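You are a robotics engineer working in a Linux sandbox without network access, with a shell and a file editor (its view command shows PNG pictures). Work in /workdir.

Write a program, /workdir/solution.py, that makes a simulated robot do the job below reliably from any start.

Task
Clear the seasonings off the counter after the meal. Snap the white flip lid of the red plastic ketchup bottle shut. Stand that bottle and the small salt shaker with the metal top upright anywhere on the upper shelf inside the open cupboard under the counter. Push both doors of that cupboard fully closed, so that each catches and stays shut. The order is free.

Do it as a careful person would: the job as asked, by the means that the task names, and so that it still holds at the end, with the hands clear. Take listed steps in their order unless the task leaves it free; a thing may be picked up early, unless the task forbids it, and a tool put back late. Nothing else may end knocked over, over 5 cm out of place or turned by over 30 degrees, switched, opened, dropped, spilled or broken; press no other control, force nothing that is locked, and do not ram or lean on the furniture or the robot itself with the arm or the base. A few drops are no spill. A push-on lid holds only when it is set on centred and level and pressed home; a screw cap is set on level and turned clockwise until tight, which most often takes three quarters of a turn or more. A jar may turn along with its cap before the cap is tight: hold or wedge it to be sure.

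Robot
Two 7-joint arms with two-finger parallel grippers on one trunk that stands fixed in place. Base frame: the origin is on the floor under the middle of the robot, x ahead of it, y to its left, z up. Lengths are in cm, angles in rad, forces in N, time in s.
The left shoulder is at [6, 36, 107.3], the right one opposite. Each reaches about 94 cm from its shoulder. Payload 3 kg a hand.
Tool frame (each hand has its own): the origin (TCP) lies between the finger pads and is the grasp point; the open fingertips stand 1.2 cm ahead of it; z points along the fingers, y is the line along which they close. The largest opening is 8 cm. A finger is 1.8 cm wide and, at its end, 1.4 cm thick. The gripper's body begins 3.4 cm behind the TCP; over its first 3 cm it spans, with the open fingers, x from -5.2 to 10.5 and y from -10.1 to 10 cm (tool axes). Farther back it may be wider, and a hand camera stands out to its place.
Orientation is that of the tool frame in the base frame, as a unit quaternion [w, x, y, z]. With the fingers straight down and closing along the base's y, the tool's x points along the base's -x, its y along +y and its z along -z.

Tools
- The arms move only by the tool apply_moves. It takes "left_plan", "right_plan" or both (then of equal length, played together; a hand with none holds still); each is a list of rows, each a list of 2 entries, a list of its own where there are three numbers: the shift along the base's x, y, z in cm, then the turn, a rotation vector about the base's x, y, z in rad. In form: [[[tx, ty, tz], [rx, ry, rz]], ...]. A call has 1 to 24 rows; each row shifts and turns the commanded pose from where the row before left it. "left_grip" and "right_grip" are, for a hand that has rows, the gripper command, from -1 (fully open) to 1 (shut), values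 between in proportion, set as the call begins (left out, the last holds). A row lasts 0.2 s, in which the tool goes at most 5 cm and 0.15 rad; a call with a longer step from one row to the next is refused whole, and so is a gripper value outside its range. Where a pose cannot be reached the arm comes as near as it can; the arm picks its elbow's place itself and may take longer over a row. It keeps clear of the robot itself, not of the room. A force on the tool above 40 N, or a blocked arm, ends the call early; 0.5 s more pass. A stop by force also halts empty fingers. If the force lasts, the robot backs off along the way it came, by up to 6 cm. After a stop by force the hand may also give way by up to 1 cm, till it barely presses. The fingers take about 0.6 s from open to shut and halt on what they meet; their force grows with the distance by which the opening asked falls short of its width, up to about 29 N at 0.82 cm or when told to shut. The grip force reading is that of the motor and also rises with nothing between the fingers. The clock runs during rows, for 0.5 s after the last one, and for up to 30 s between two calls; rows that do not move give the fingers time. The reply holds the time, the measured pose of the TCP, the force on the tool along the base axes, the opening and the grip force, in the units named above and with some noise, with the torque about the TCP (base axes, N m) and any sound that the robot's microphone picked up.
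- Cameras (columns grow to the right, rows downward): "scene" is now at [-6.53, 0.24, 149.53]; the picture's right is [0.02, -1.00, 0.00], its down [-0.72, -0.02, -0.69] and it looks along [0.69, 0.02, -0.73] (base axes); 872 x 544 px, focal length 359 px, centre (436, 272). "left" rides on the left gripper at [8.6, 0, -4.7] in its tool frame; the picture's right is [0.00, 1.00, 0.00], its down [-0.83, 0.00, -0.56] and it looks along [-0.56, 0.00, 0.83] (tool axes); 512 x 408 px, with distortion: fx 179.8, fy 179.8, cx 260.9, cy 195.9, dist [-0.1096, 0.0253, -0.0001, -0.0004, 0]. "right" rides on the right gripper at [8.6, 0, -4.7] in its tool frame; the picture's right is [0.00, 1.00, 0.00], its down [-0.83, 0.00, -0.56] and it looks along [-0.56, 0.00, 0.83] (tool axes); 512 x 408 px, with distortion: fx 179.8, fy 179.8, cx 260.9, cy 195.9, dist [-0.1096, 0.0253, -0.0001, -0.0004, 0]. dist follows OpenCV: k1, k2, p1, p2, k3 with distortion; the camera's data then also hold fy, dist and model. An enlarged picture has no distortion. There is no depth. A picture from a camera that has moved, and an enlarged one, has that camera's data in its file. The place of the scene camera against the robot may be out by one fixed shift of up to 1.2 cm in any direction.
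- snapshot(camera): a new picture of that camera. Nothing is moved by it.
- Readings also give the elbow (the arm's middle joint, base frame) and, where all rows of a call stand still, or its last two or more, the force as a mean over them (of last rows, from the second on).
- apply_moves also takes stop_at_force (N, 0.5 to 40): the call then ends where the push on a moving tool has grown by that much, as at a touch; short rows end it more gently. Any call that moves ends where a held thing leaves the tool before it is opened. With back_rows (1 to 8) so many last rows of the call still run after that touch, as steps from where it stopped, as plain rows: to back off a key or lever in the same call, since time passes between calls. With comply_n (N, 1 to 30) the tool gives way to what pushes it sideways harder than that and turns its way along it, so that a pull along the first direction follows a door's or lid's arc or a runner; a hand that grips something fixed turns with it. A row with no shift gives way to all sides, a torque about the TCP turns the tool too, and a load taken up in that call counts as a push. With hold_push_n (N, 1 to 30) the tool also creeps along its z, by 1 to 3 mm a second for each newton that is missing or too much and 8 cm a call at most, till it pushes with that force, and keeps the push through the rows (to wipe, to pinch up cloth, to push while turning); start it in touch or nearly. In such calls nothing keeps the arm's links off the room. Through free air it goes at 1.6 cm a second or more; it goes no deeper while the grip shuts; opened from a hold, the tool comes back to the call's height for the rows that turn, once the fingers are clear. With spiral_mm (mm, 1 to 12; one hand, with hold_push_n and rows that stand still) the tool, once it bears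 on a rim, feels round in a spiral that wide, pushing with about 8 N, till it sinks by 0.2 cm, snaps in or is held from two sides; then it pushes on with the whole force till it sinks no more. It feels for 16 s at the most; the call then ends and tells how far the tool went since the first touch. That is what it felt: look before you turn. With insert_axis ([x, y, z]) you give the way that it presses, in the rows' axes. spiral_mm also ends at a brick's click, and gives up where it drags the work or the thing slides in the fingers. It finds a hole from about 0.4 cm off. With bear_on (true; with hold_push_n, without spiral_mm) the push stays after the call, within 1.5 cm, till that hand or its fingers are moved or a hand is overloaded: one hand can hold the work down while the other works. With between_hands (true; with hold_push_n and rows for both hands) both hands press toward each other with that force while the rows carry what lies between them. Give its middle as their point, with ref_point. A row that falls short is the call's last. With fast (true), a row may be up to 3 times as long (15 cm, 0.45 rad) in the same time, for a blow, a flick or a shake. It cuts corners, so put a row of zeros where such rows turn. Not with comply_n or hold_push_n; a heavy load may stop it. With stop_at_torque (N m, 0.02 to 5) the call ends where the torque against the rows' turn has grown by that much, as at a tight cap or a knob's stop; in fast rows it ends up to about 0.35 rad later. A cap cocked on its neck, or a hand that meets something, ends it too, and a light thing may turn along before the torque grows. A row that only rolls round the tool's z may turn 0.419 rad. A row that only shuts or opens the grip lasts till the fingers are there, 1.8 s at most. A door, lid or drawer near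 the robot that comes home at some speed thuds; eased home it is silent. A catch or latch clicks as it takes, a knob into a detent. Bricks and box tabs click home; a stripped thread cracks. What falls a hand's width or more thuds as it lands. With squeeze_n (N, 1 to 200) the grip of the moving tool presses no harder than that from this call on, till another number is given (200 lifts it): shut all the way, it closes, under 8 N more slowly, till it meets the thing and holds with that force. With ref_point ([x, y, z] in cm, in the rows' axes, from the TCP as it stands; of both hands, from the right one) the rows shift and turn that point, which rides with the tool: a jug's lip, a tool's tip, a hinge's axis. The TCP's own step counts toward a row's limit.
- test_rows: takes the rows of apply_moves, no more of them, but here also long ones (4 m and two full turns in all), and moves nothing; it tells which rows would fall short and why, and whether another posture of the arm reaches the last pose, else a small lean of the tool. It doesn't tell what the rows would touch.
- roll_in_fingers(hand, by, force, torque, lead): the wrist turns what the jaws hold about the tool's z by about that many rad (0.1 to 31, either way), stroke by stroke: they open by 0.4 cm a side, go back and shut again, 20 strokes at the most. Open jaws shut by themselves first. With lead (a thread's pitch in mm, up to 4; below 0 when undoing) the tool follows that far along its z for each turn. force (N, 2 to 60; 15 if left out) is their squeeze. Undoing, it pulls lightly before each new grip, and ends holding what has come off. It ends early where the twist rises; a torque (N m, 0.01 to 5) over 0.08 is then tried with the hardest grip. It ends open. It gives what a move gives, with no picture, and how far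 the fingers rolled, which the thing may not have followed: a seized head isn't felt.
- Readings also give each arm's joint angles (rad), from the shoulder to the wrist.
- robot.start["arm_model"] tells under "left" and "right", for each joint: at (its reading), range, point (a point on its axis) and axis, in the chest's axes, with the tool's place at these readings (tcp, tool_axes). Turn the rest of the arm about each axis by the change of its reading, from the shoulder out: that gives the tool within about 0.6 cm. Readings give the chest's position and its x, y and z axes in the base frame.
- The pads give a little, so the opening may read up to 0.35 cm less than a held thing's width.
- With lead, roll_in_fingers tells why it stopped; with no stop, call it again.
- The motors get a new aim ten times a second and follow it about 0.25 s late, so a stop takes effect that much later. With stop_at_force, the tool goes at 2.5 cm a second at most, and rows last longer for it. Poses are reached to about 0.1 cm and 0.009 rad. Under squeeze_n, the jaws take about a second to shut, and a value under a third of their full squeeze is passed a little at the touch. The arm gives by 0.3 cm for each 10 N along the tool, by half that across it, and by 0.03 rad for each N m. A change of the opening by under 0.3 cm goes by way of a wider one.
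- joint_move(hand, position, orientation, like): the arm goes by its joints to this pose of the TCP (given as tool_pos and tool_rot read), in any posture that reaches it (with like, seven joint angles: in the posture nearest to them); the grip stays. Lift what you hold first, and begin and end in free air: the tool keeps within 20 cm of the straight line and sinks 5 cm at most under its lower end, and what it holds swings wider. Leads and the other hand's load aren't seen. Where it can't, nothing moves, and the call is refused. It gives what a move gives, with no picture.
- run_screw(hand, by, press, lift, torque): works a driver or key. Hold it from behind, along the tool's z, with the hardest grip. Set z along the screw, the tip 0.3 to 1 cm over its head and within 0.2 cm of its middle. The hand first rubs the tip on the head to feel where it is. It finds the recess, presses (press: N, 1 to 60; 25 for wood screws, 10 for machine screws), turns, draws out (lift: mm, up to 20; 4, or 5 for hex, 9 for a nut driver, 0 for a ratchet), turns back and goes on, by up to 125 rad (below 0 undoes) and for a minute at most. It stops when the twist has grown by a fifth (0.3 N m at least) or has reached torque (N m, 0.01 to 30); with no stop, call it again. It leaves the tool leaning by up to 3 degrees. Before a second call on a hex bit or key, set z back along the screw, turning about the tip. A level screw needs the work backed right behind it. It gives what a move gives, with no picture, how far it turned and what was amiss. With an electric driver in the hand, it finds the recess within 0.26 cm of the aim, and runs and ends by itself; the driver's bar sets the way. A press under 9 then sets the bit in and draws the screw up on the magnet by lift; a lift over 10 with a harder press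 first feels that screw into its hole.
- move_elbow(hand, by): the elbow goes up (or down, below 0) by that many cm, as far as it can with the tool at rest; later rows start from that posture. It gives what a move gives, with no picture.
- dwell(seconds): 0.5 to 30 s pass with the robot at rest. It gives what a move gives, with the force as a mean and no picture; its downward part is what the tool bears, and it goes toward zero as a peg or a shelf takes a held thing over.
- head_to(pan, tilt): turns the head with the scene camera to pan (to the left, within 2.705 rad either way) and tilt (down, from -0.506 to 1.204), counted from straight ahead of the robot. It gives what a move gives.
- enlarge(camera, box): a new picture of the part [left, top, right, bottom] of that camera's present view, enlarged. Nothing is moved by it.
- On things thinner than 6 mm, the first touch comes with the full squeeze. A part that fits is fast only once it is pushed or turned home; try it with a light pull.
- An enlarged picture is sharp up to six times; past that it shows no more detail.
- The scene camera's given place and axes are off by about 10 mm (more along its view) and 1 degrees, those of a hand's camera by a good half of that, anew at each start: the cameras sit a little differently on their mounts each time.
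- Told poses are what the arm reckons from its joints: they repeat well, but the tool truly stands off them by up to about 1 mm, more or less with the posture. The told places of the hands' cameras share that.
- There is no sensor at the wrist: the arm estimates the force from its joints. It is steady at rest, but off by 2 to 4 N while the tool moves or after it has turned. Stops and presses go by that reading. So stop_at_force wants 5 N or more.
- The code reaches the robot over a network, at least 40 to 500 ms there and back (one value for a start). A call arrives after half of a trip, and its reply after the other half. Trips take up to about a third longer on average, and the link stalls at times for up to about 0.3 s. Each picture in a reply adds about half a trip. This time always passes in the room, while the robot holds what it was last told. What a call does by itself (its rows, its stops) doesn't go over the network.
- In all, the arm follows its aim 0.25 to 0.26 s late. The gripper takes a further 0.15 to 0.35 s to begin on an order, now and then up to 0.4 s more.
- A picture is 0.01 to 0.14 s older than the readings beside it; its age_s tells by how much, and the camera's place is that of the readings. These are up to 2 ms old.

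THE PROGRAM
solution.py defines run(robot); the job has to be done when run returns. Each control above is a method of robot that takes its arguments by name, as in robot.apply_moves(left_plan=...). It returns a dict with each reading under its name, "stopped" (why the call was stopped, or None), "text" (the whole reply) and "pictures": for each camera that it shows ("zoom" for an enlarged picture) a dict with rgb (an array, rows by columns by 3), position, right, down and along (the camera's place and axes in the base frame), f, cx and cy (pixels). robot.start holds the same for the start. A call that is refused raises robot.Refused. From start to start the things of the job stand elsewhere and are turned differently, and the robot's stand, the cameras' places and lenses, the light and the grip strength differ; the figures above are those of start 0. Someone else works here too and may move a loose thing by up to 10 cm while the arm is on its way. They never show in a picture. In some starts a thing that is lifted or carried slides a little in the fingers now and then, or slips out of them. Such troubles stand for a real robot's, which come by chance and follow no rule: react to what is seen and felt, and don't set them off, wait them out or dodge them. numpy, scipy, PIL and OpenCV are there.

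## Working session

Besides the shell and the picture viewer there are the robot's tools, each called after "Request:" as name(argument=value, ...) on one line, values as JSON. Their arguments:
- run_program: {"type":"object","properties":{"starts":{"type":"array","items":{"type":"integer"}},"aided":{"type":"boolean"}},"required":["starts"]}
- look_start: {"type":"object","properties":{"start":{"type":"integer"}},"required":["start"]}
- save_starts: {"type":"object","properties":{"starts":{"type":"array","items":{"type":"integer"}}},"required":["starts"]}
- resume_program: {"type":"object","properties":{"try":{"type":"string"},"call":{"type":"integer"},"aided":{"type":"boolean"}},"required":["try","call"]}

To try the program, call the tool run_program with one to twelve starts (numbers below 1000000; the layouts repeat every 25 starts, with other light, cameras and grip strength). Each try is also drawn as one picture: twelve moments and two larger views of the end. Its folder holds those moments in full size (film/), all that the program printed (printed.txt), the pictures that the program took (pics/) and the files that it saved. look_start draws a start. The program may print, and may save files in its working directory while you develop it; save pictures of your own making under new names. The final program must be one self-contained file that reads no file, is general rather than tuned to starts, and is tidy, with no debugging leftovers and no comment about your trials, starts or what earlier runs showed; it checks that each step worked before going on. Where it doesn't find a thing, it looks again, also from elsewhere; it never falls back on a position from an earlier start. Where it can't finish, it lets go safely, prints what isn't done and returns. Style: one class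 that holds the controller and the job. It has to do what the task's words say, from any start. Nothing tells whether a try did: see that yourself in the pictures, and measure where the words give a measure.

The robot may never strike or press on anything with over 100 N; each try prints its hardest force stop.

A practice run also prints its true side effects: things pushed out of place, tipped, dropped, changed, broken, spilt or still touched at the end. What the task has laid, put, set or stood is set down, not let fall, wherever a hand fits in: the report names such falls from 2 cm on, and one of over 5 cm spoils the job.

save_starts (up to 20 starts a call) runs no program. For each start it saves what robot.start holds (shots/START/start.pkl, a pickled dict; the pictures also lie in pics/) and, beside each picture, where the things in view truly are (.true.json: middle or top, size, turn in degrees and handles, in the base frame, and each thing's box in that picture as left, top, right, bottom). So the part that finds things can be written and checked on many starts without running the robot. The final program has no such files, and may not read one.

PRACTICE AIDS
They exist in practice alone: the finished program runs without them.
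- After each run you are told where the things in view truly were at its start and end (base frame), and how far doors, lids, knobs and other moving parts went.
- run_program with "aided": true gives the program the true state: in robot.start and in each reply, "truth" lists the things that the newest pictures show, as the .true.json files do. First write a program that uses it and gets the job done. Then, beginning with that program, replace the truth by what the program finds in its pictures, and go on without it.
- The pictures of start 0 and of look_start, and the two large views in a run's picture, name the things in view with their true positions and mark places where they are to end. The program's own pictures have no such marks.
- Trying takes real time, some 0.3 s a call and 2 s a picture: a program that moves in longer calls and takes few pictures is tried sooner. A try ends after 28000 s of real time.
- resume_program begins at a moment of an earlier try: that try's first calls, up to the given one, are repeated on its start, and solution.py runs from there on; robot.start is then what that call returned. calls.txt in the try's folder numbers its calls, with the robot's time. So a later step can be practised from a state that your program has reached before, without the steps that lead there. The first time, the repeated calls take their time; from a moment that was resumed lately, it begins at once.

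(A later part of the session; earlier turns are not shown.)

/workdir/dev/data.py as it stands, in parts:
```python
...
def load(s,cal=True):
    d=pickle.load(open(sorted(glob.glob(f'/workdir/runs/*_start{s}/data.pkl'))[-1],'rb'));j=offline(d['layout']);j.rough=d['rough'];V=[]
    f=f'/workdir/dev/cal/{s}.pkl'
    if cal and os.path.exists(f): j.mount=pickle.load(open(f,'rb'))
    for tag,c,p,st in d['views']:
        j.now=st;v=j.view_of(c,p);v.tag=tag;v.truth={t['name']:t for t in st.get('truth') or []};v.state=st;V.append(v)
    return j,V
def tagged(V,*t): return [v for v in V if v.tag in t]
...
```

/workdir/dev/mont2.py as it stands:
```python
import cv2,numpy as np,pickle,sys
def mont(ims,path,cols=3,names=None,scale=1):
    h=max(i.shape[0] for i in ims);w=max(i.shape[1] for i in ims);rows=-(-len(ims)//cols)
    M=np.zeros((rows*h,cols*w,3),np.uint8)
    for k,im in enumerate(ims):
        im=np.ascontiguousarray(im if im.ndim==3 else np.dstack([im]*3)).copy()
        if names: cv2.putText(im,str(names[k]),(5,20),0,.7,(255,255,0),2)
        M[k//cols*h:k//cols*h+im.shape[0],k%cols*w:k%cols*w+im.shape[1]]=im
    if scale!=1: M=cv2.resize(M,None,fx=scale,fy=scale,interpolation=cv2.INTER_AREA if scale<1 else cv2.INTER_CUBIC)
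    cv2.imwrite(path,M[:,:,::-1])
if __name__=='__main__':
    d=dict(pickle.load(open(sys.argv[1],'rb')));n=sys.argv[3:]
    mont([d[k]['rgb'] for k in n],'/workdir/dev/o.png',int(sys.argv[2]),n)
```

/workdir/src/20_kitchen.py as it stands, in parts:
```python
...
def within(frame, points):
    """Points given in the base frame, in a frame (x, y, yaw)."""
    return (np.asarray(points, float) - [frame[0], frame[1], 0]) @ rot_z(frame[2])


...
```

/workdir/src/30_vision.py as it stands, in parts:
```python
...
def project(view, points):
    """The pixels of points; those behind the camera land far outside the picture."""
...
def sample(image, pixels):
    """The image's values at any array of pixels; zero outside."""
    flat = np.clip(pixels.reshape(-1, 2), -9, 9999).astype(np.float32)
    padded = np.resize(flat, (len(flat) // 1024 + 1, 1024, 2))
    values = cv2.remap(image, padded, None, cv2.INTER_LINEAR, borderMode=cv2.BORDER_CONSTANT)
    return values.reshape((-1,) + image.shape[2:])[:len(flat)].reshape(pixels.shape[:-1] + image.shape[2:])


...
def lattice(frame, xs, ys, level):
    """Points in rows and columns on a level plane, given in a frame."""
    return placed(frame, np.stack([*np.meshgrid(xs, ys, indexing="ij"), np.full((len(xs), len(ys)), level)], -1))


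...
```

```bash
cd /workdir && cat src/34_things.py src/40_job.py | tail -n +331
```

```text
        axes = self.begin(hand, ways, shut=True).axes[0]
        self.confirm(hand, "bottle")
        path = [(pos, axes) for pos in self.lid_path(axes[None])[0]]
        try:
            self.slide(hand, path[:2])
            self.slide(hand, path[2:-1], 0.4)
            self.clicked = False
            self.lead(hand, [(path[-1][0] + 0.6 * UP, axes), (path[-1][0] - 1.0 * UP, axes)], 0.2, stop_at_force=15)
        finally:
            self.lead(hand, [(self.pose(hand)[0] + 5 * UP, axes)])
        if not self.clicked:
            raise RuntimeError("the lid did not click")
        self.where["bottle"].lid = 0.0

    # ---------------------------------------------------------- the doors
    def door_ways(self, name, goal):
        """Ways to swing a door to the goal angle with the shut fingers."""
        side, start, inner = DOORS[name], self.door[name], goal > self.door[name]
        angles = np.r_[start, start, np.linspace(start, goal, int(abs(goal - start) / 0.16) + 2), goal, goal]
        off, back = np.zeros((2, len(angles)))
        off[[0, 1, -2, -1]], back[[0, -1]] = 1.5 if inner else 2.5, 5
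        blocks, scenes = self.blocks(without=[name]), []
        for angle, stand_off in zip(angles, off):
            leaf, handle = door_blocks(self.kitchen, side, angle)
            leaf[7] = -1.2
            scenes.append((blocks + [leaf, handle], SHUT_HAND if stand_off else HAND_BALLS))

        def make_plan(radius, height, slant, pitch, roll, follows):
            height, pos, axes = np.minimum(height, DOOR_TOP - 1.8), [], []
            for step, angle in enumerate(angles):
                facing = self.kitchen[2] - side * (follows * angle + (1 - follows) * (start + goal) / 2)
                axes.append(tool_axes(facing + np.pi * inner + slant, pitch, roll))
                pos.append(on_door(self.kitchen, side, angle, radius, height, axes[-1], inner, off[step])
                           - back[step] * axes[-1][:, :, 2])
            bonus = np.minimum(radius - 30, 0) / 12 - np.maximum(radius - 40, 0) / 5 - np.abs(slant) * np.cos(pitch) / 2
            return SimpleNamespace(pos=np.stack(pos, 1), axes=np.stack(axes, 1), scenes=scenes, key=len(pos) // 2,
                                   bonus=bonus)

        slant = 1.9 if inner else 1.2
        hand, ways = self.best_ways(make_plan, [32 if inner else 14, 44, -slant, -0.2, -np.pi, 0],
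                                    [43, 94, slant, 1.7 if goal else 1.1, np.pi, 1])
        return hand, ways, angles

    def swing_door(self, name, goal):
        """Swings a door to the goal angle; at 0 it is pressed home."""
        hand, ways, angles = self.door_ways(name, goal)
        if not hand:
            raise RuntimeError(f"no hand can swing the {name}")
        way = self.begin(hand, ways, shut=True)
        path = list(zip(way.pos, way.axes))
        inward = heading(np.float64(self.kitchen[2]))
        home = [] if goal else [(way.pos[-3] + 2.0 * inward, way.axes[-3])]
        self.clicked = False
        stopped = self.lead(hand, path[1:-2] + home, 0.5, stop_at_force=14)
        here, axes = self.pose(hand)
        fine = np.linspace(2, len(path) - 3, 100)
        apart = np.linalg.norm(np.stack([np.interp(fine, range(len(path)), p) for p in way.pos.T], 1) - here, axis=1)
        self.door[name] = float(np.interp(fine[np.argmin(apart)], range(len(path)), angles))
        if abs(self.door[name] - goal) > 0.07:
            off = way.pos[1] - way.pos[2]
            self.lead(hand, [(here + off, axes), (here + off - 5 * axes[:, 2], axes)])
            raise RuntimeError(f"the {name} is blocked at {math.degrees(self.door[name]):.0f} degrees")
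        self.door[name] = goal
        self.lead(hand, path[-2:])
        if goal == 0 and not (stopped and self.clicked):
            raise RuntimeError(f"the {name} did not click into its catch")

    def shut_door(self, name):
        while self.door[name] > 0.5:
            self.swing_door(name, max(self.door[name] - 0.62, 0.35))
        self.swing_door(name, 0.0)

    def widest(self, name):
        """How far a door can open before it nears the robot's body."""
        side = DOORS[name]
        for angle in np.arange(self.door[name], np.pi / 2, 0.02):
            edge = placed(door_frame(self.kitchen, side, angle),
                          [[0, -side * DOOR_WIDTH, 72], [-4.6, -side * 43, 72], [0, -side * 38, 72]])
            if distance_to(OWN_BLOCKS, edge[None], np.zeros(3))[0] < 3:
                return angle
        return max(np.pi / 2, self.door[name])

    # ---------------------------------------------------------- carrying
    def grasps(self, hand, name, without=()):
        """Ways to reach for a thing, take it and lift it."""
        kind, thing = THINGS[name], self.where[name]
        first, last = (int(grip_style(np.float64(pitch), 0)) for pitch in kind.pitches)
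        azimuth, style = grid(bearing(thing.foot - SHOULDER[hand]) + np.arange(-1.9, 1.91, 0.12),
                              np.arange(first, last + 2))
        axes = style_axes(azimuth, style)
        at = np.tile(thing.foot + kind.grip_at * UP, (len(axes), 1))
        own = thing_blocks(name, thing.foot, thing.yaw, thing.lid)
        near = np.minimum(tool_clearance(at, axes, own, HAND_BALLS), tool_clearance(at, axes, own, OPEN_HAND) - 0.0)
        bonus = np.where(near > 0, np.minimum(near - 0.8, 0), -FAR)
        if thing.lid:
            bonus = np.where(np.cos(azimuth - thing.yaw) > 0.8, bonus, -FAR)
        pos = np.stack([at - 8 * axes[:, :, 2], at - 4 * axes[:, :, 2], at, at + LIFT * UP], 1)
        scene = self.blocks(without=[name, *without]), OPEN_HAND
        ways = strokes(hand, SimpleNamespace(pos=pos, axes=axes[:, None], scenes=[scene] * 4, key=2, bonus=bonus),
                       TIGHT, keep=2500)
        ways.style = style[ways.index]
        return ways

    def free_space(self, feet, without=()):
        """How far places on one level are from the nearest thing on that level."""
        blocks = self.clutter + [block(self.kitchen, *spans) for spans in FURNITURE[3:5]]
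        for name, thing in self.where.items():
            if name not in without:
                blocks = blocks + thing_blocks(name, thing.foot, thing.yaw)
        return distance_to(blocks, (feet[:, None] + 2.5 * UP).astype(np.float32), [0.0])

    def settings(self, hand, name, level, grasp_merit, door=None, liking=None):
        """Ways to bring a thing to a free place on the shelf or the counter, set it down and leave it."""
        kind = THINGS[name]
        scene = self.blocks(without=[name], door=door), OPEN_HAND
        edge = (SHELF_EDGE if level == SHELF else COUNTER_EDGE) + kind.radius
        heights, radii = np.array(kind.balls).T

        def make_plan(x, y, azimuth, pitch, flip):
            feet, style = placed(self.kitchen, np.stack([x, y, np.full(len(x), level)], 1)), grip_style(pitch, flip)
            axes, at = style_axes(self.kitchen[2] + azimuth, style), feet + kind.grip_at * UP
            back = -10 * heading(self.kitchen[2] + azimuth) * (level == SHELF)
            pos = np.stack([at + 3.5 * UP + back, at + LIFT * UP, at, at - 4 * axes[:, :, 2], at - 8 * axes[:, :, 2]], 1)
            space = self.free_space(feet, [name]) - kind.radius
            entering = distance_to(scene[0], (feet + back)[:, None] + np.outer(heights + 3.5, UP), radii)
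            bonus = (np.minimum(space - 3.5, 0) / 1.5 + np.minimum(x - edge - 2, 0) + np.minimum(entering - 3, 0)
                     + np.minimum([grasp_merit.get(s, -FAR) for s in style], ROOMY) - ROOMY)
            bonus = np.where((space > 1.2) & (entering > TIGHT), bonus + (liking(feet) if liking else 0), -FAR)
            return SimpleNamespace(pos=pos, axes=axes[:, None], scenes=[scene] * 5, key=1, bonus=bonus)

        pitches = np.array([min(grasp_merit) // 2 - 0.5, max(grasp_merit) // 2 + 0.5]) * PITCH_STEP
        low, high = [edge + 0.8, -36, -1.3, pitches[0], 0], [edge + (8 if level == SHELF else 20), 36, 1.3, pitches[1], 1]
        ways = search(hand, make_plan, low, high, self.rng, 5000)
        ways.style, ways.foot = grip_style(*ways.choice.T[3:]), ways.pos[:, 2] - kind.grip_at * UP
        return ways

    def transfer(self, name, level, without=(), door=None, liking=None):
        """The better hand's grasps and settings for moving a thing to that level; None if no hand can."""
        best = None
        for hand in HANDS:
            grasps = self.grasps(hand, name, without)
            merits = {style: grasps.merit[grasps.style == style].max() for style in set(grasps.style)}
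            settings = self.settings(hand, name, level, merits, door, liking) if merits else grasps
            if len(settings.q):
                merit = settings.merit[0] - 0.3 * (hand in self.parked)
                if not best or merit > best.merit:
                    best = SimpleNamespace(name=name, level=level, liking=liking, hand=hand, grasps=grasps,
                                           settings=settings, merit=merit)
        return best

    def leaving_room(self, name, later):
        """A liking for places on the shelf that leave the later transfer its best ways."""
        ways, radius = picked(later.settings, slice(300)), THINGS[name].radius
        ys, loss = np.arange(-36, 37, 2.0), []
        for y in ys:
            foot = placed(self.kitchen, [SHELF_EDGE + radius + 2.5, y, SHELF])
            blocks = thing_blocks(name, foot)
            room = np.min([tool_clearance(ways.pos[:, step], ways.axes[:, step], blocks, OPEN_HAND)
                           for step in range(4)], 0)
            room = np.minimum(room, np.linalg.norm(ways.foot - foot, axis=1) - radius - THINGS[later.name].radius)
            loss.append(max((ways.merit + np.minimum(room - ways.room, 0)).max() - ways.merit[0], -4))
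        return lambda feet: np.interp(within(self.kitchen, feet)[:, 1], ys, loss)

    def check_hold(self, hand):
        name = self.load[hand].name
        if not THINGS[name].gaps[0] < self.gap(hand) < THINGS[name].gaps[1]:
            raise RuntimeError(f"the {name} is not in the fingers (opening {self.gap(hand):.1f} cm)")

    def choose_grasp(self, plan):
        """The best of a transfer's grasps from which a route leads on to one of its settings."""
        grasps, settings = plan.grasps, picked(plan.settings, slice(200))
        apart = np.linalg.norm(grasps.q[:, None, -1] - settings.q[:, 0], axis=2)
        best = np.array([grasps.merit[grasps.style == style].max() for style in settings.style])
        worth = np.where(grasps.style[:, None] == settings.style,
                         settings.merit + grasps.merit[:, None] - best - 0.3 * apart, -np.inf)
        blocks = self.blocks(plan.hand, without=[plan.name])
        for _ in range(8):
            i, j = np.unravel_index(np.argmax(worth), worth.shape)
            axes = grasps.axes[i, 0]
            if np.isfinite(worth[i, j]) and find_route(plan.hand, grasps.q[i, -1], settings.q[j, 0], blocks,
                                                       loaded_hand(plan.name, axes), self.rng, axes[2], effort=300):
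                return picked(grasps, [i])
            worth -= 1.5 * np.outer(np.linalg.norm(grasps.q[:, -1] - grasps.q[i, -1], axis=1) < 1,
                                    np.linalg.norm(settings.q[:, 0] - settings.q[j, 0], axis=1) < 1)
        raise RuntimeError(f"no route for carrying the {plan.name}")

    def pick_up(self, hand, name, grasp):
        grasp = self.begin(hand, grasp, shut=False)
        self.confirm(hand, name)
        axes, at = grasp.axes[0], self.where[name].foot + THINGS[name].grip_at * UP
        self.slide(hand, [(at - 5 * axes[:, 2], axes), (at, axes)])
        self.grip(hand, shut=True)
        self.load[hand] = SimpleNamespace(name=name, style=int(grasp.style), up=axes[2], thing=self.where.pop(name),
                                          balls=loaded_hand(name, axes), azimuth=bearing(axes[:, 2]))
        self.check_hold(hand)
        self.slide(hand, [(at + LIFT * UP, axes)], 1.0)
        self.check_hold(hand)

    def glide(self, hand, settings, level):
        """Carries the load straight and low, where a slip does least harm: to a setting or off the counter's edge."""
        (pos, axes), load, part = self.pose(hand), self.load[hand], np.linspace(0, 1, 12)
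        if level == COUNTER:
            shift, turned = settings.pos[:, 1] - pos, wrap(bearing(settings.axes[:, 0, :, 2]) - bearing(axes[:, 2]))
        else:
            course, turned = grid(np.linspace(-1.2, 1.2, 13), np.linspace(-1, 1, 9))
            length = (within(self.kitchen, pos)[0] - COUNTER_EDGE + THINGS[load.name].radius) / np.cos(course)
            shift = -heading(self.kitchen[2] + course) * length[:, None]
        plan = SimpleNamespace(pos=pos + shift[:, None] * part[:, None], axes=rot_z(np.outer(turned, part)) @ axes,
                               scenes=[(self.blocks(hand), load.balls)] * len(part), key=0, bonus=np.zeros(len(shift)))
        ways = strokes(hand, plan, 1.5, start=self.joints(hand))
        if len(ways.q):
            apart = np.linalg.norm(ways.q[:, None, -1] - settings.q[:, 0], axis=2)
            way = picked(ways, np.argmax(ways.merit + (settings.merit - apart).max(1)))
            self.slide(hand, [(way.pos[-1], way.axes[-1])], 2.0)
            self.check_hold(hand)

    def set_down(self, hand, settings, level):
        load = self.load[hand]
        way = picked(settings, self.go_to_any(hand, settings.q[:, 0], settings.merit))
        axes = way.axes[0]
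        self.slide(hand, [(way.pos[1], axes)])
        self.check_hold(hand)
        touched = self.lead(hand, [(way.pos[2] - 1.2 * UP, axes)], 0.25, stop_at_force=6)
        self.check_hold(hand)
        here = self.pose(hand)[0]
        if not touched:
            raise RuntimeError(f"the {load.name} did not meet anything to stand on")
        self.grip(hand, shut=False)
        thing, self.load[hand] = load.thing, None
        thing.foot = np.r_[here[:2], level]
        if thing.yaw is not None:
            thing.yaw += bearing(axes[:, 2]) - load.azimuth
        self.where[load.name] = thing
        self.slide(hand, [(here - 8 * axes[:, 2], axes)])
        self.confirm(hand, load.name)

    def carry(self, plan):
        self.take_turn(plan.hand)
        grasp = self.choose_grasp(plan)
        again = self.settings(plan.hand, plan.name, plan.level, {grasp.style[0]: ROOMY}, liking=plan.liking)
        settings = joined([picked(plan.settings, plan.settings.style == grasp.style[0]), again])
        self.pick_up(plan.hand, plan.name, grasp)
        self.glide(plan.hand, settings, plan.level)
        self.set_down(plan.hand, settings, plan.level)

    def bring_nearer(self, name, hands):
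        """Moves a thing on the counter to where these hands reach it with ease."""
        def liking(feet):
            reach = np.min([np.linalg.norm((feet - SHOULDER[hand])[:, :2], axis=1) for hand in hands], 0)
            return -np.abs(reach - 62) / 8

        plan = self.transfer(name, COUNTER, liking=liking)
        if not plan:
            raise RuntimeError(f"no hand can move the {name}")
        self.carry(plan)

    def shelf_merit(self, hand, name, door=None):
        """How well a hand could set a thing on the shelf if it held it the best way."""
        first, last = (int(grip_style(np.float64(pitch), 0)) for pitch in THINGS[name].pitches)
        ways = self.settings(hand, name, SHELF, dict.fromkeys(range(first, last + 2), ROOMY), door)
        return ways.merit[0] if len(ways.q) else -FAR

    def make_way(self, names):
        """Opens a door that is ajar farther, if that makes the shelf much easier to reach."""
        def ease(door):
            plans = [self.transfer(name, SHELF, without=names, door=door) for name in names]
            return sum(min(plan.merit, 2.8) if plan else -1 for plan in plans)

        name = min(DOORS, key=self.door.get)
        now, widest = ease({}), self.widest(name)
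        if now < 2.5 * len(names):
            angles = [a for a in {min(0.8, widest), min(0.95, widest)} if a > self.door[name] + 0.15]
            gains = {angle: ease({name: angle}) - now - 0.2 * angle for angle in angles}
            if gains and max(gains.values()) > 0.8:
                self.swing_door(name, max(gains, key=gains.get))

    def stow_next(self, names):
        """Takes one of these things from the counter to the shelf, or nearer to a hand that can."""
        plans = {name: self.transfer(name, SHELF) for name in names}
        name = max(names, key=lambda n: min(plans[n].merit, 2.5) + 0.3 * (n == "shaker") if plans[n] else -FAR)
        self.inspect(name)
        others = [other for other in names if other != name]
        later = self.transfer(others[0], SHELF, without=[name]) if others else None
        liking = self.leaving_room(name, later) if later else None
        plan = self.transfer(name, SHELF, liking=liking)
        if not plans[name] or plans[name].merit < 0.8:
            merits = {hand: self.shelf_merit(hand, name) for hand in HANDS}
            hand = max(merits, key=merits.get)
            far = np.linalg.norm((self.where[name].foot - SHOULDER[hand])[:2]) > 78
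            if far and merits[hand] > (plan.merit + 0.7 if plan else -FAR):
                return self.bring_nearer(name, [hand])
        if not plan:
            raise RuntimeError(f"no hand can take the {name} to the shelf")
        self.carry(plan)

    def stow(self):
        for _ in range(6):
            names = [name for name in THINGS if self.where[name].foot[2] == COUNTER]
            if not names:
                return
            self.make_way(names)
            self.stow_next(names)
```

```bash
cd /workdir && for f in sim aided collect collect2 data s3 s4 shapes show c1 truth; do echo "#### $f"; cat dev/$f.py; done
```

```text
#### sim
"""offline planner harness"""
import sys,glob,pickle,time
sys.path.insert(0,'/workdir/dev')
exec(''.join(open(f).read() for f in sorted(glob.glob('/workdir/src/*.py'))))
from truth import kframe,things
np.set_printoptions(precision=2,suppress=True,linewidth=200)
def true_world(j,T):
    o,th=kframe(T);j.kitchen=(o[0],o[1],th);j.door={'left door':np.radians(T['left cupboard door']['now']),'right door':np.radians(T['right cupboard door']['now'])}
    B=T['tomato ketchup bottle'];S=T['salt shaker']
    j.where={'bottle':SimpleNamespace(foot=np.r_[B['centre'][:2],91.4],yaw=np.radians(B['yaw']+90),lid=LID_OPEN),'shaker':SimpleNamespace(foot=np.r_[S['centre'][:2],91.4],yaw=None,lid=0.)}
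    things_=[(17,-36.8,3.8,61.4),(16.5,5.7,7,58.8),(17.6,28.5,10,56)]
    j.clutter=[block(j.kitchen,(x-r*.6,x+r*.6),(y-r*.6,y+r*.6),(52,t-r*.4),r*.4) for x,y,r,t in things_]+[block(j.kitchen,*b) for b in (((2,23),(36,66),(91,92.5)),((24,48),(35,80),(91,95)),((24,60),(-23,-15),(91,94)),((25,52),(-120,-24),(91,95)))]
def offline(i):
    s=pickle.load(open(f'/workdir/shots/{i}/start.pkl','rb'));j=Job(SimpleNamespace(start=s));true_world(j,things(i));return j
#### aided
exec(open('/workdir/dev/sim.py').read())
NAMES={'bottle':'tomato ketchup bottle','shaker':'salt shaker'}
class Aided(Job):
    def tell(s):
        T={t['name']:t for t in s.now.get('truth',[])}
        return ' '.join(f"{n[0]}{T[v]['centre']} tilt {T[v]['tilt']}" for n,v in NAMES.items() if v in T)+' '+str([T[k]['now'] for k in T if 'now' in T[k] and ('door' in k or 'lid' in k)])
    def command(s,control,**a):
        r=Job.command(s,control,**a);h=a.get('hand') or ('left' if 'left_plan' in a else 'right')
        s.log.write(f"{s.now['clock']:6.1f} {control[:5]} {h[0]} p{s.now[h+'_tool_pos']} gap {s.now[h+'_finger_gap']} F{s.now[h+'_force']} {s.now.get('heard','')} {(r or '')[:70]} | {s.tell()}\n");s.log.flush()
        return r
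    def see(s,name,cams):
        for c in cams:
            T={t['name']:t for t in s.robot.snapshot(camera=c)['truth']}
            if NAMES[name] in T:
                t=T[NAMES[name]];w=s.where.setdefault(name,SimpleNamespace(foot=None,yaw=None,lid=0.));old=w.foot;w.foot=np.r_[t['centre'][:2],COUNTER if t['centre'][2]>80 else SHELF]
                if t['tilt']>5: print('TILTED',name,t)
                if name=='bottle':
                    w.yaw=np.radians(t['yaw']+90);l=T.get('tomato ketchup bottle flip lid');w.lid=np.radians(l['now']) if l else w.lid
                return np.linalg.norm(old-w.foot) if old is not None else 0
        raise RuntimeError('not seen '+name)
    def inspect(s,name): s.see(name,['scene','left','right'])
    def confirm(s,hand,name):
        d=s.see(name,[hand,'scene'])
        if d>1: raise RuntimeError(f'{name} moved by {d:.1f}')
    def attempt(s,f,*a):
        for _ in range(3):
            try: s.log.write(f'== {f.__name__} {a}\n');return f(*a)
            except RuntimeError as e:
                print('TROUBLE',round(s.now['clock']),f.__name__,e);s.log.write(f'TROUBLE {e}\n')
                for h in HANDS:
                    if s.load[h]:
                        n=s.load[h].name;s.robot.snapshot(camera=h);s.robot.snapshot(camera='scene');s.command('dwell',seconds=1) ;return
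    def run(s):
        s.log=open('log.txt','w');c=[t['centre'] for t in s.now['truth'] if t['name']==NAMES['bottle']][0]
        i=int(np.argmin([np.linalg.norm(np.array(things(i)[NAMES['bottle']]['centre'])-c) for i in range(25)]));true_world(s,things(i))
        s.attempt(s.shut_lid);s.attempt(s.stow)
        if any(s.load.values()): return
        for d in ('right door','left door'): s.attempt(s.shut_door,d)
        for h in HANDS: s.park(h)
def run(robot): Aided(robot).run()
#### collect
exec(open('/workdir/dev/sim.py').read())
class Collect(Job):
    def take(self, camera, around=None, tag=''):
        if around is None:
            picture = self.robot.snapshot(camera=camera)["pictures"][camera]
        else:
            wide = self.view_of(camera, self.lens(camera))
            pixels = project(wide, around)
            low, high = pixels.min(0), pixels.max(0)
            half = np.minimum(max(((high - low) / wide.size).max(), 1 / 6), 1) * wide.size / 2
            middle = np.clip((low + high) / 2, half, wide.size - half)
            picture = self.robot.enlarge(camera=camera, box=[int(v) for v in (*(middle - half), *(middle + half))])["pictures"]["zoom"]
        self.out.append((tag,camera,dict(picture),{k:v for k,v in self.now.items() if k not in ('pictures','text')}))
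        return self.view_of(camera, picture)
    def lens(self,hand):
        pos,axes=self.pose(hand);p=dict(self.robot.start['pictures'][hand]);c=axes@CAMERA_AXES
        p.update(position=pos+axes@CAMERA_AT,right=c[:,0],down=c[:,1],along=c[:,2]);return p
    def look_at(self, hand, sights, elevations, distance, earlier=()):
        target, blocks = sights.mean(0), self.blocks(hand)
        def make_plan(azimuth, elevation, away, roll, nod):
            sight = tool_axes(self.kitchen[2] + azimuth, elevation, roll)
            camera, axes = target - away[:, None] * sight[:, :, 2], sight @ turn(-nod, 1, 2) @ CAMERA_AXES.T
            lines = sights[:, None] + (camera[:, None, None] - sights[:, None]) * np.linspace(0.08, 1, 16)[:, None]
            shown = distance_to(screens, lines.reshape(-1, 16, 3).astype(np.float32), np.zeros(16)) > 1
            bonus = 8 * (shown.reshape(len(away), -1).mean(1) - 1) - np.abs(away / distance - 1) * 3
            if earlier:
                apart = np.arccos(sight[:, :, 2] @ unit(target - np.array([view.pos for view in earlier])).T).min(1)
                bonus += 5 * np.minimum(apart - 0.8, 0)
            for view in earlier:
                if view.camera == hand:
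                    bonus -= np.maximum((axes @ CAMERA_AXES)[:, :, 0] @ view.axes[:, 0] - 0.3, 0)
            bonus -= bonus.max()
            return SimpleNamespace(pos=(camera - axes @ CAMERA_AT)[:, None], axes=axes[:, None], key=0, bonus=bonus,
                                   scenes=[(blocks, OPEN_HAND)])
        screens=[block(self.kitchen, *FURNITURE[k]) for k in (0,3,4)]+[door_blocks(self.kitchen,DOORS[n],a)[0] for n,a in self.door.items()]
        self.take_turn(hand);blocks=self.blocks(hand)
        t=time.time()
        ways = search(hand, make_plan, [-2, elevations[0], 0.7 * distance, -np.pi, 0.05], [2, elevations[1], 1.5 * distance, np.pi, 0.35], self.rng, 1500)
        if not len(ways.q): raise RuntimeError('no view')
        k=self.go_to_any(hand, ways.q[:, 0], ways.merit)
        print(hand,'view',ways.choice[k],'merit %.1f room %.1f'%(ways.merit[k],ways.room[k]),'%.1f s'%(time.time()-t),file=self.log)
    def run(s):
        s.log=open('log.txt','w');s.out=[('start',c,dict(p),{k:v for k,v in s.now.items() if k not in ('pictures','text')}) for c,p in s.now['pictures'].items()]
        T={t['name']:t for t in s.now['truth']}
        V=[s.view_of(c,p) for c,p in s.now['pictures'].items()]
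        x,r=find_cupboard(V,s.rng)[0];s.kitchen=x[:3];s.door=dict(zip(DOORS,x[3:]))
        s.clutter=[block(s.kitchen,(-6,80),(-200,100),(COUNTER,COUNTER+25)),block(s.kitchen,(0,80),(-45,45),(SHELF,COUNTER))]
        c=T['tomato ketchup bottle']['centre'];i=int(np.argmin([np.linalg.norm(np.array(things(i)['tomato ketchup bottle']['centre'])-c) for i in range(25)]));T=things(i)
        B,S=(np.array(T[n]['centre']) for n in ('tomato ketchup bottle','salt shaker'))
        cube=np.array(grid([-1,1],[-1,1],[-1,1])).T
        hands=sorted(HANDS,key=lambda h:-np.linalg.norm(SHOULDER[h]-placed(s.kitchen,[14,0,100])))
        views=[];inside=[]
        for hand in hands:
            for k in range(3):
                try: s.look_at(hand,placed(s.kitchen,[[14,0,COUNTER+1]]),(0.6,1.45),50,views)
                except RuntimeError as e: print(e);continue
                views.append(s.take(hand,tag='counter'))
                s.take(hand,placed(s.kitchen,[14,0,COUNTER]+cube*[14,14,0]),'speckle')
                s.take(hand,B+[0,0,2]+cube*[6,6,13],'bottle')
                s.take(hand,S+cube*[6,6,6],'shaker')
            for k in range(2):
                try: s.look_at(hand,placed(s.kitchen,[[10,y,SHELF+2] for y in (-35,-25,-15,-5,5,15)]),(0.2,1.0),42,inside)
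                except RuntimeError as e: print(e);continue
                inside.append(s.take(hand,tag='shelf'))
        pickle.dump(dict(layout=i,views=s.out,rough=x),open('data.pkl','wb'))
def run(robot): Collect(robot).run()
#### collect2
exec(open('/workdir/dev/collect.py').read().replace("exec(open('/workdir/dev/sim.py').read())","exec(open('/workdir/dev/aided.py').read())").replace('Collect(Job)','Collect(Aided)').replace('(0.2,1.0),42','(0.5,0.95),42').replace("inside.append(s.take(hand,tag='shelf'))","inside.append(s.take(hand,tag='shelf'))").replace("        pickle.dump(dict(layout=i","        s.i=i;s.rough=x;0 and pickle.dump(dict(layout=i"))
class Full(Collect):
    def shot(s,hand,tag):
        r=s.robot.snapshot(camera=hand);st={k:v for k,v in s.now.items() if k not in ('pictures','text')};st['truth']=r['truth']
        s.out.append((tag,hand,dict(r['pictures'][hand]),st));return {t['name']:t for t in r['truth']}
    def use(s,name,T):
        t=T[NAMES[name]];w=s.where.setdefault(name,SimpleNamespace(foot=None,yaw=None,lid=0.));old=w.foot;w.foot=np.r_[t['centre'][:2],COUNTER if t['centre'][2]>80 else SHELF]
        if t['tilt']>5: print('TILTED',name,t)
        if name=='bottle':
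            w.yaw=np.radians(t['yaw']+90);l=T.get('tomato ketchup bottle flip lid');w.lid=np.radians(l['now']) if l else w.lid
        return np.linalg.norm(old-w.foot) if old is not None else 0
    def inspect(s,name): pass
    def confirm(s,hand,name):
        T=s.shot(hand,'confirm '+name)
        d=s.use(name,T) if NAMES[name] in T else s.see(name,['scene']+list(HANDS))
        if d>1: raise RuntimeError(f'{name} moved by {d:.1f}')
    def shut_lid(s):
        Job.shut_lid(s)
        s.confirm([h for h in HANDS if h not in s.parked][0],'bottle')
    def swing_door(s,name,goal):
        Job.swing_door(s,name,goal);s.shot([h for h in HANDS if h not in s.parked][0],'door')
    def run(s):
        try:
            Collect.run(s);true_world(s,things(s.i))
            s.attempt(s.shut_lid);s.attempt(s.stow)
            if any(s.load.values()): return
            for d in ('right door','left door'): s.attempt(s.shut_door,d)
            for h in HANDS: s.park(h);s.shot(h,'end')
        finally: pickle.dump(dict(layout=s.i,views=s.out,rough=s.rough),open('data.pkl','wb'))
def run(robot): Full(robot).run()
#### data
exec(open('/workdir/dev/sim.py').read())
import os
from mont2 import mont
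def load(s,cal=True):
    d=pickle.load(open(sorted(glob.glob(f'/workdir/runs/*_start{s}/data.pkl'))[-1],'rb'));j=offline(d['layout']);j.rough=d['rough'];V=[]
    f=f'/workdir/dev/cal/{s}.pkl'
    if cal and os.path.exists(f): j.mount=pickle.load(open(f,'rb'))
    for tag,c,p,st in d['views']:
        j.now=st;v=j.view_of(c,p);v.tag=tag;v.truth={t['name']:t for t in st.get('truth') or []};v.state=st;V.append(v)
    return j,V
def tagged(V,*t): return [v for v in V if v.tag in t]
ALL=sorted({int(f.split('start')[-1].split('/')[0]) for f in glob.glob('/workdir/runs/*/data.pkl')})
#### s3
exec(open('/workdir/dev/data.py').read())
for s in map(int,sys.argv[1:]) if sys.argv[1:] else ALL:
    j,V=load(s);W=tagged(V,'counter');out=[s]
    for name in THINGS:
        t=time.time();P=lattice(j.rough[:3],np.arange(-4,50,.7),np.arange(-60,60,.7),COUNTER).reshape(-1,3)
        f=find_thing(name,W,P,COUNTER,False,j.rng);T=j.where[name]
        wrong=max([v for v,*r in FOUND if np.linalg.norm(r[:2]-T.foot[:2])>1.5],default=0)
        out+=[name,(f.foot-T.foot)[:2],'%.0f'%np.degrees(wrap(2*(f.yaw-T.yaw))/2) if T.yaw is not None else '','ev %.0f fit %.2f wrong %.0f %.1fs'%(f.evidence,f.fit,wrong,time.time()-t)]
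        if name=='bottle':
            an=np.radians([0,100,100]);ax=rot_z(f.yaw+np.array([0,0,np.pi])+np.pi*(np.cos(f.yaw-T.yaw)<0));out.append(rate_lid(W,np.tile(f.foot,(3,1)),ax,an,.15)[0].round())
    print(*out,flush=True)
#### s4
exec(open('/workdir/dev/data.py').read())
NAMES={'bottle':'tomato ketchup bottle','shaker':'salt shaker'}
def local(name,v,row,L,sp=.25):
    def rate(rows):
        poses=thing_poses(name,rows,L,False);return sum(np.array(rate_shape([v],sh,*poses,.1)) for sh in SHAPES[name])
    r,e=climb(lambda t:rate(t)[0]-8*((t-row)**2*[1,1,10]).sum(1),row,sp*np.array([1,1,.3*(name=='bottle')]),np.random.default_rng(0),4,60);e,c=rate(r[None]);return r,e[0],e[0]/max(c[0],30)
for s in map(int,sys.argv[1:]) if sys.argv[1:] else ALL:
    j,V=load(s)
    for name in THINGS:
      out=[]
      for n,v in enumerate(V):
        if v.tag=='confirm '+name and NAMES[name] in v.truth:
            T=v.truth[NAMES[name]];c=np.array(T['centre']);L=COUNTER if c[2]>80 else SHELF;row=np.r_[c[:2],np.radians(T['yaw']+90)]
            r,e,f=local(name,v,row+np.r_[j.rng.normal(0,.15,2),0],L)
            F=[local(name,v,row+heading(a)*d,L)[1:] for d in (2,3.5,6,9) for a in j.rng.uniform(0,6.3,6)];F=np.array(F)
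            out.append('%d%s %.2f e%.0f f%.2f/%.2f %.2f'%(n,'c' if L==COUNTER else 's',np.linalg.norm((r-row)[:2]),e,f,F[:6,1].max(),F[6:,1].max()))
      print(s,name[0],' | '.join(out),flush=True)
#### shapes
def lid_pose(origins,axes,angles):
    tilt=axes@rot_y(angles);return origins+axes@[2.0,0,LID_PIVOT]+tilt@[-2.0,0,-0.15],tilt
def draw(v,parts,k=2,crop=None):
    im=cv2.resize(v.rgb,None,fx=k,fy=k,interpolation=cv2.INTER_CUBIC);A=[]
    for n,(sh,o,a) in enumerate(parts):
        P,T,O,S=outline(v,sh,o,a);px=(project(v,P[S])+.5)*k-.5;A.append(px)
        for u in px: cv2.circle(im,tuple(np.round(np.clip(u,-99,9999)*8).astype(int)),9,[(0,255,0),(0,255,255),(255,255,0)][n%3],-1,cv2.LINE_AA,3)
    if crop:
        A=np.vstack(A);c=(A.max(0)+A.min(0))/2;h=np.ptp(A,axis=0).max()*.6;M=np.array([[crop/2/h,0,crop/2-c[0]*crop/2/h],[0,crop/2/h,crop/2-c[1]*crop/2/h]]);im=cv2.warpAffine(im,M,(crop,crop),flags=cv2.INTER_AREA)
    return im
#### show
import pickle,sys,glob
sys.path.insert(0,'/workdir/dev')
from mont2 import mont
ims=[];names=[]
for s in sys.argv[3:]:
    d=pickle.load(open(sorted(glob.glob(f'/workdir/runs/*_start{s}/data.pkl'))[-1],'rb'))
    for t,c,p,n in d['views']:
        if t in sys.argv[1].split(','): ims.append(p['rgb']);names.append(f'{s} {c}')
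mont(ims,'/workdir/dev/o.png',int(sys.argv[2]),names,min(1,3.6/int(sys.argv[2])))
#### c1
exec(open('/workdir/dev/data.py').read())
np.set_printoptions(precision=2)
for s in map(int,sys.argv[1:]) if sys.argv[1:] else ALL:
    j,V=load(s,False);M=[]
    for tags in (('speckle','bottle','shaker','confirm bottle','confirm shaker','counter'),('speckle','counter'),('counter',)):
        S=[v for v in tagged(V,*tags) if v.pos[2]>95 and v.state[v.camera+'_finger_gap']>7.8 and (s<104 or 1)]
        for v in S: remount(v,np.zeros(6))
        t=time.time();m=calibrate(S,j.rough[:3]);t=time.time()-t;M.append((m,t))
    pickle.dump(M[1][0],open(f'/workdir/dev/cal/{s}.pkl','wb'));r=M[0][0]
    print(s,*[r[h]*[1,1,1,57,57,57] for h in HANDS],*[f"| {t:.0f}s "+' '.join(f"{np.abs(m[h]-r[h])[:2].max():.2f} {(m[h]-r[h])[2]:.2f} {57*np.abs(m[h]-r[h])[3:].max():.2f}" for h in m) for m,t in M[1:]],flush=True)
#### truth
import json,pickle,numpy as np
def things(i):
    T={}
    for c in ('scene','left','right'):
        for t in json.load(open(f'/workdir/shots/{i}/pics/000_{c}.true.json'))['things']: T.setdefault(t['name'],t)
    return T
def kframe(T):
    a=np.array(T['left cupboard door']['pivot'][:2]); b=np.array(T['right cupboard door']['pivot'][:2])
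    o=(a+b)/2; y=(a-b)/np.linalg.norm(a-b); x=np.array([y[1],-y[0]])
    return o,np.arctan2(x[1],x[0])
def toK(p,o,th):
    c,s=np.cos(th),np.sin(th); d=np.array(p[:2])-o
    return np.array([c*d[0]+s*d[1],-s*d[0]+c*d[1]])
if __name__=='__main__':
  np.set_printoptions(precision=1,suppress=True,floatmode='fixed')
  for i in range(25):
    T=things(i); o,th=kframe(T); s=pickle.load(open(f'/workdir/shots/{i}/start.pkl','rb'))
    B=T['tomato ketchup bottle'];S=T['salt shaker']
    d=lambda p,sh: np.linalg.norm(np.array(p[:2])-sh)
    print(f"{i:2d} yaw {np.degrees(th):5.0f} base",toK([0,0],o,th),'shL',toK([6,36],o,th),'shR',toK([6,-36],o,th),'B',toK(B['centre'],o,th),f"{(B['yaw']-np.degrees(th)+180)%360-180:5.0f}",'S',toK(S['centre'],o,th),'dB %.0f %.0f dS %.0f %.0f'%(d(B['centre'],[6,36]),d(B['centre'],[6,-36]),d(S['centre'],[6,36]),d(S['centre'],[6,-36])),'cam',toK(s['pictures']['scene']['position'],o,th),round(s['pictures']['scene']['position'][2]))
```

```bash
cd /workdir && python dev/show.py counter,shelf 5 104 108 && ls runs | tail -30
```

```text
008_start23
009_start2
009_start23
009_start7
010_start0
010_start1
011_start1
011_start2
011_start3
011_start4
011_start5
011_start6
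012_start4
013_start100
013_start101
014_start104
014_start108
014_start109
014_start110
015_start111
015_start112
015_start113
015_start114
015_start115
015_start116
015_start117
015_start118
015_start119
015_start120
016_start115
```

View /workdir/dev/o.png

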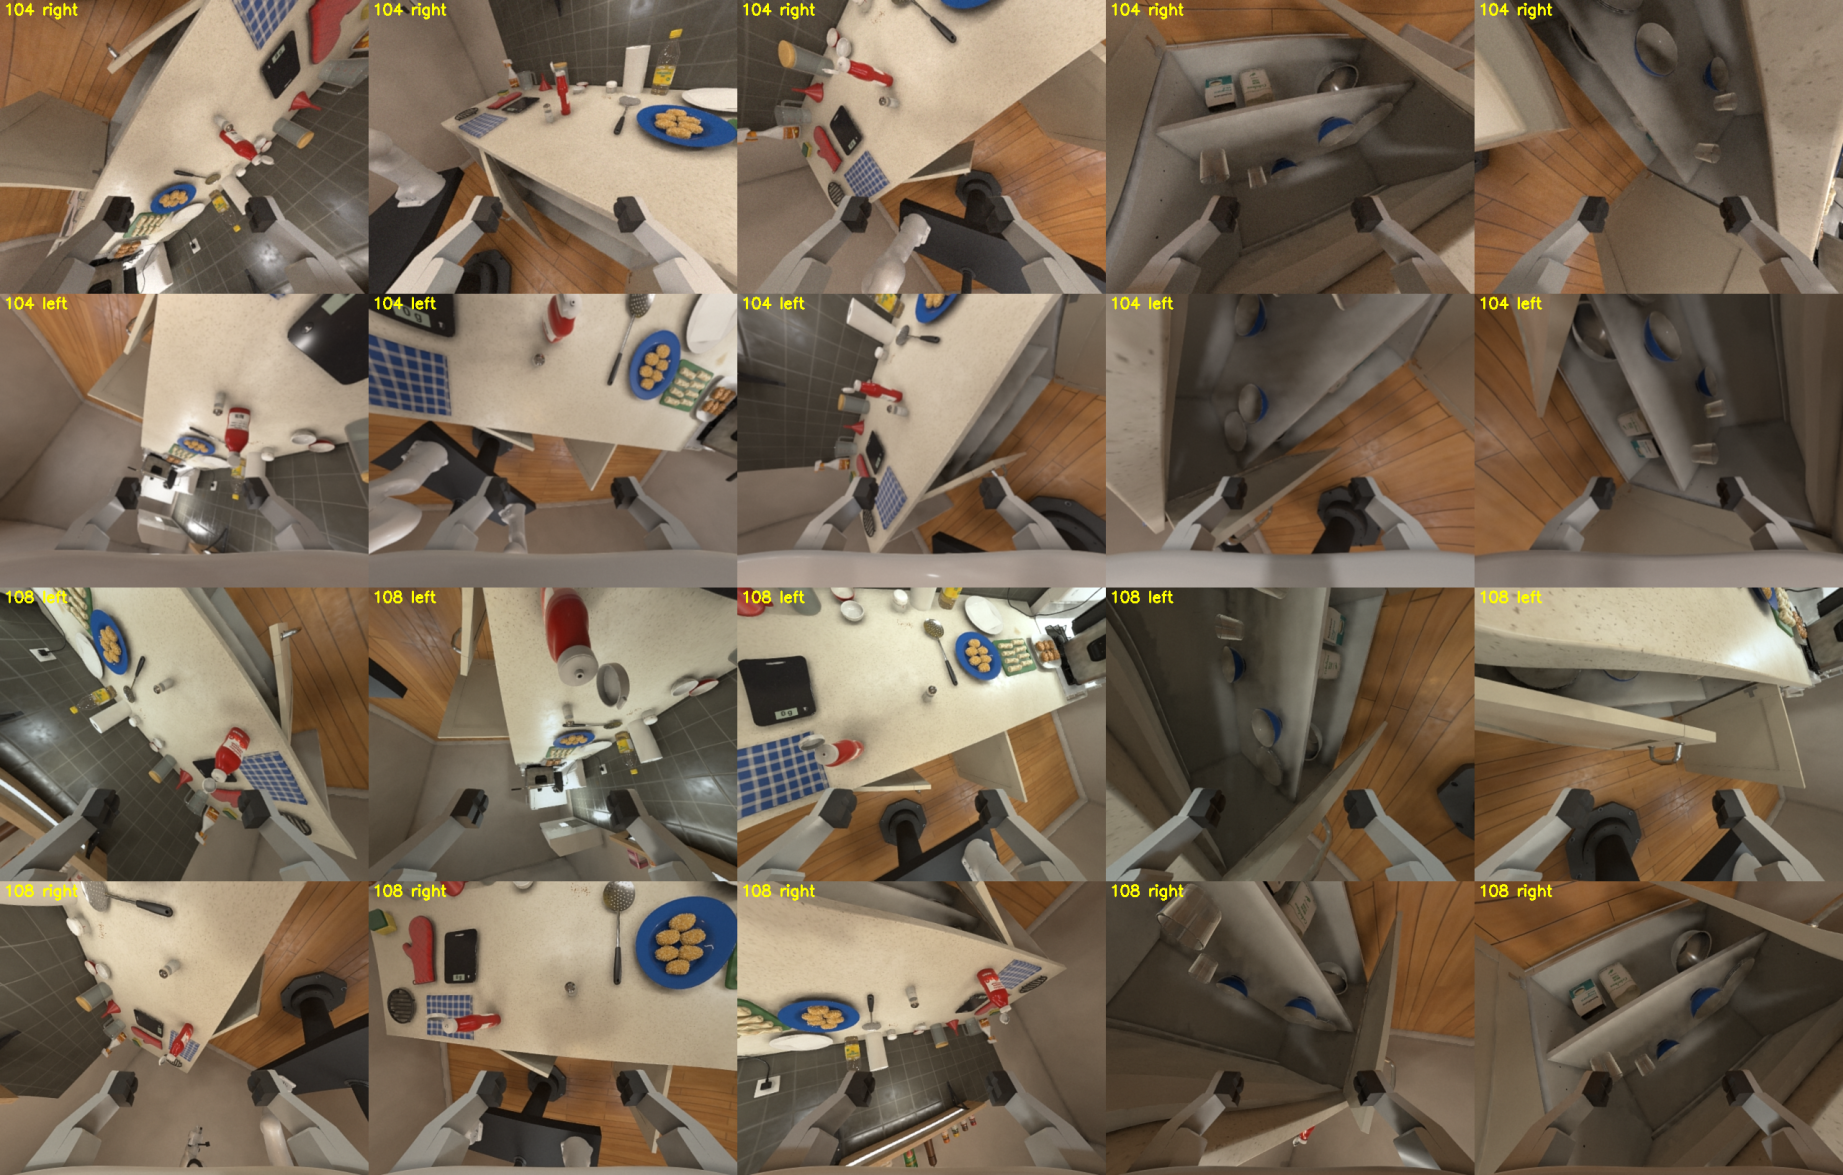

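```bash
cd /workdir && cat dev/mont2.py && cat > dev/o1.py <<'E'
exec(open('/workdir/dev/data.py').read())
ims=[];names=[]
for s in map(int,sys.argv[1:]):
    j,V=load(s)
    P=lattice(j.kitchen,np.arange(50,-4,-.2),np.arange(48,-48,-.2),SHELF)
    for v in tagged(V,'shelf'):
        px=project(v,P);im=sample(v.rgb.astype(np.float32),px);im=np.clip(im*110/np.median(im[150:250,240:400]),0,255)*(.4+.6*sample(v.clear,px))[...,None]
        ims.append(im.astype(np.uint8));names.append(f'{s} {within(j.kitchen,v.pos).round()}')
mont(ims,'/workdir/dev/o.png',4,names,1)
E
python dev/o1.py 104 108 110 113 119
```

```text
import cv2,numpy as np,pickle,sys
def mont(ims,path,cols=3,names=None,scale=1):
    h=max(i.shape[0] for i in ims);w=max(i.shape[1] for i in ims);rows=-(-len(ims)//cols)
    M=np.zeros((rows*h,cols*w,3),np.uint8)
    for k,im in enumerate(ims):
        im=np.ascontiguousarray(im if im.ndim==3 else np.dstack([im]*3)).copy()
        if names: cv2.putText(im,str(names[k]),(5,20),0,.7,(255,255,0),2)
        M[k//cols*h:k//cols*h+im.shape[0],k%cols*w:k%cols*w+im.shape[1]]=im
    if scale!=1: M=cv2.resize(M,None,fx=scale,fy=scale,interpolation=cv2.INTER_AREA if scale<1 else cv2.INTER_CUBIC)
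    cv2.imwrite(path,M[:,:,::-1])
if __name__=='__main__':
    d=dict(pickle.load(open(sys.argv[1],'rb')));n=sys.argv[3:]
    mont([d[k]['rgb'] for k in n],'/workdir/dev/o.png',int(sys.argv[2]),n)
```

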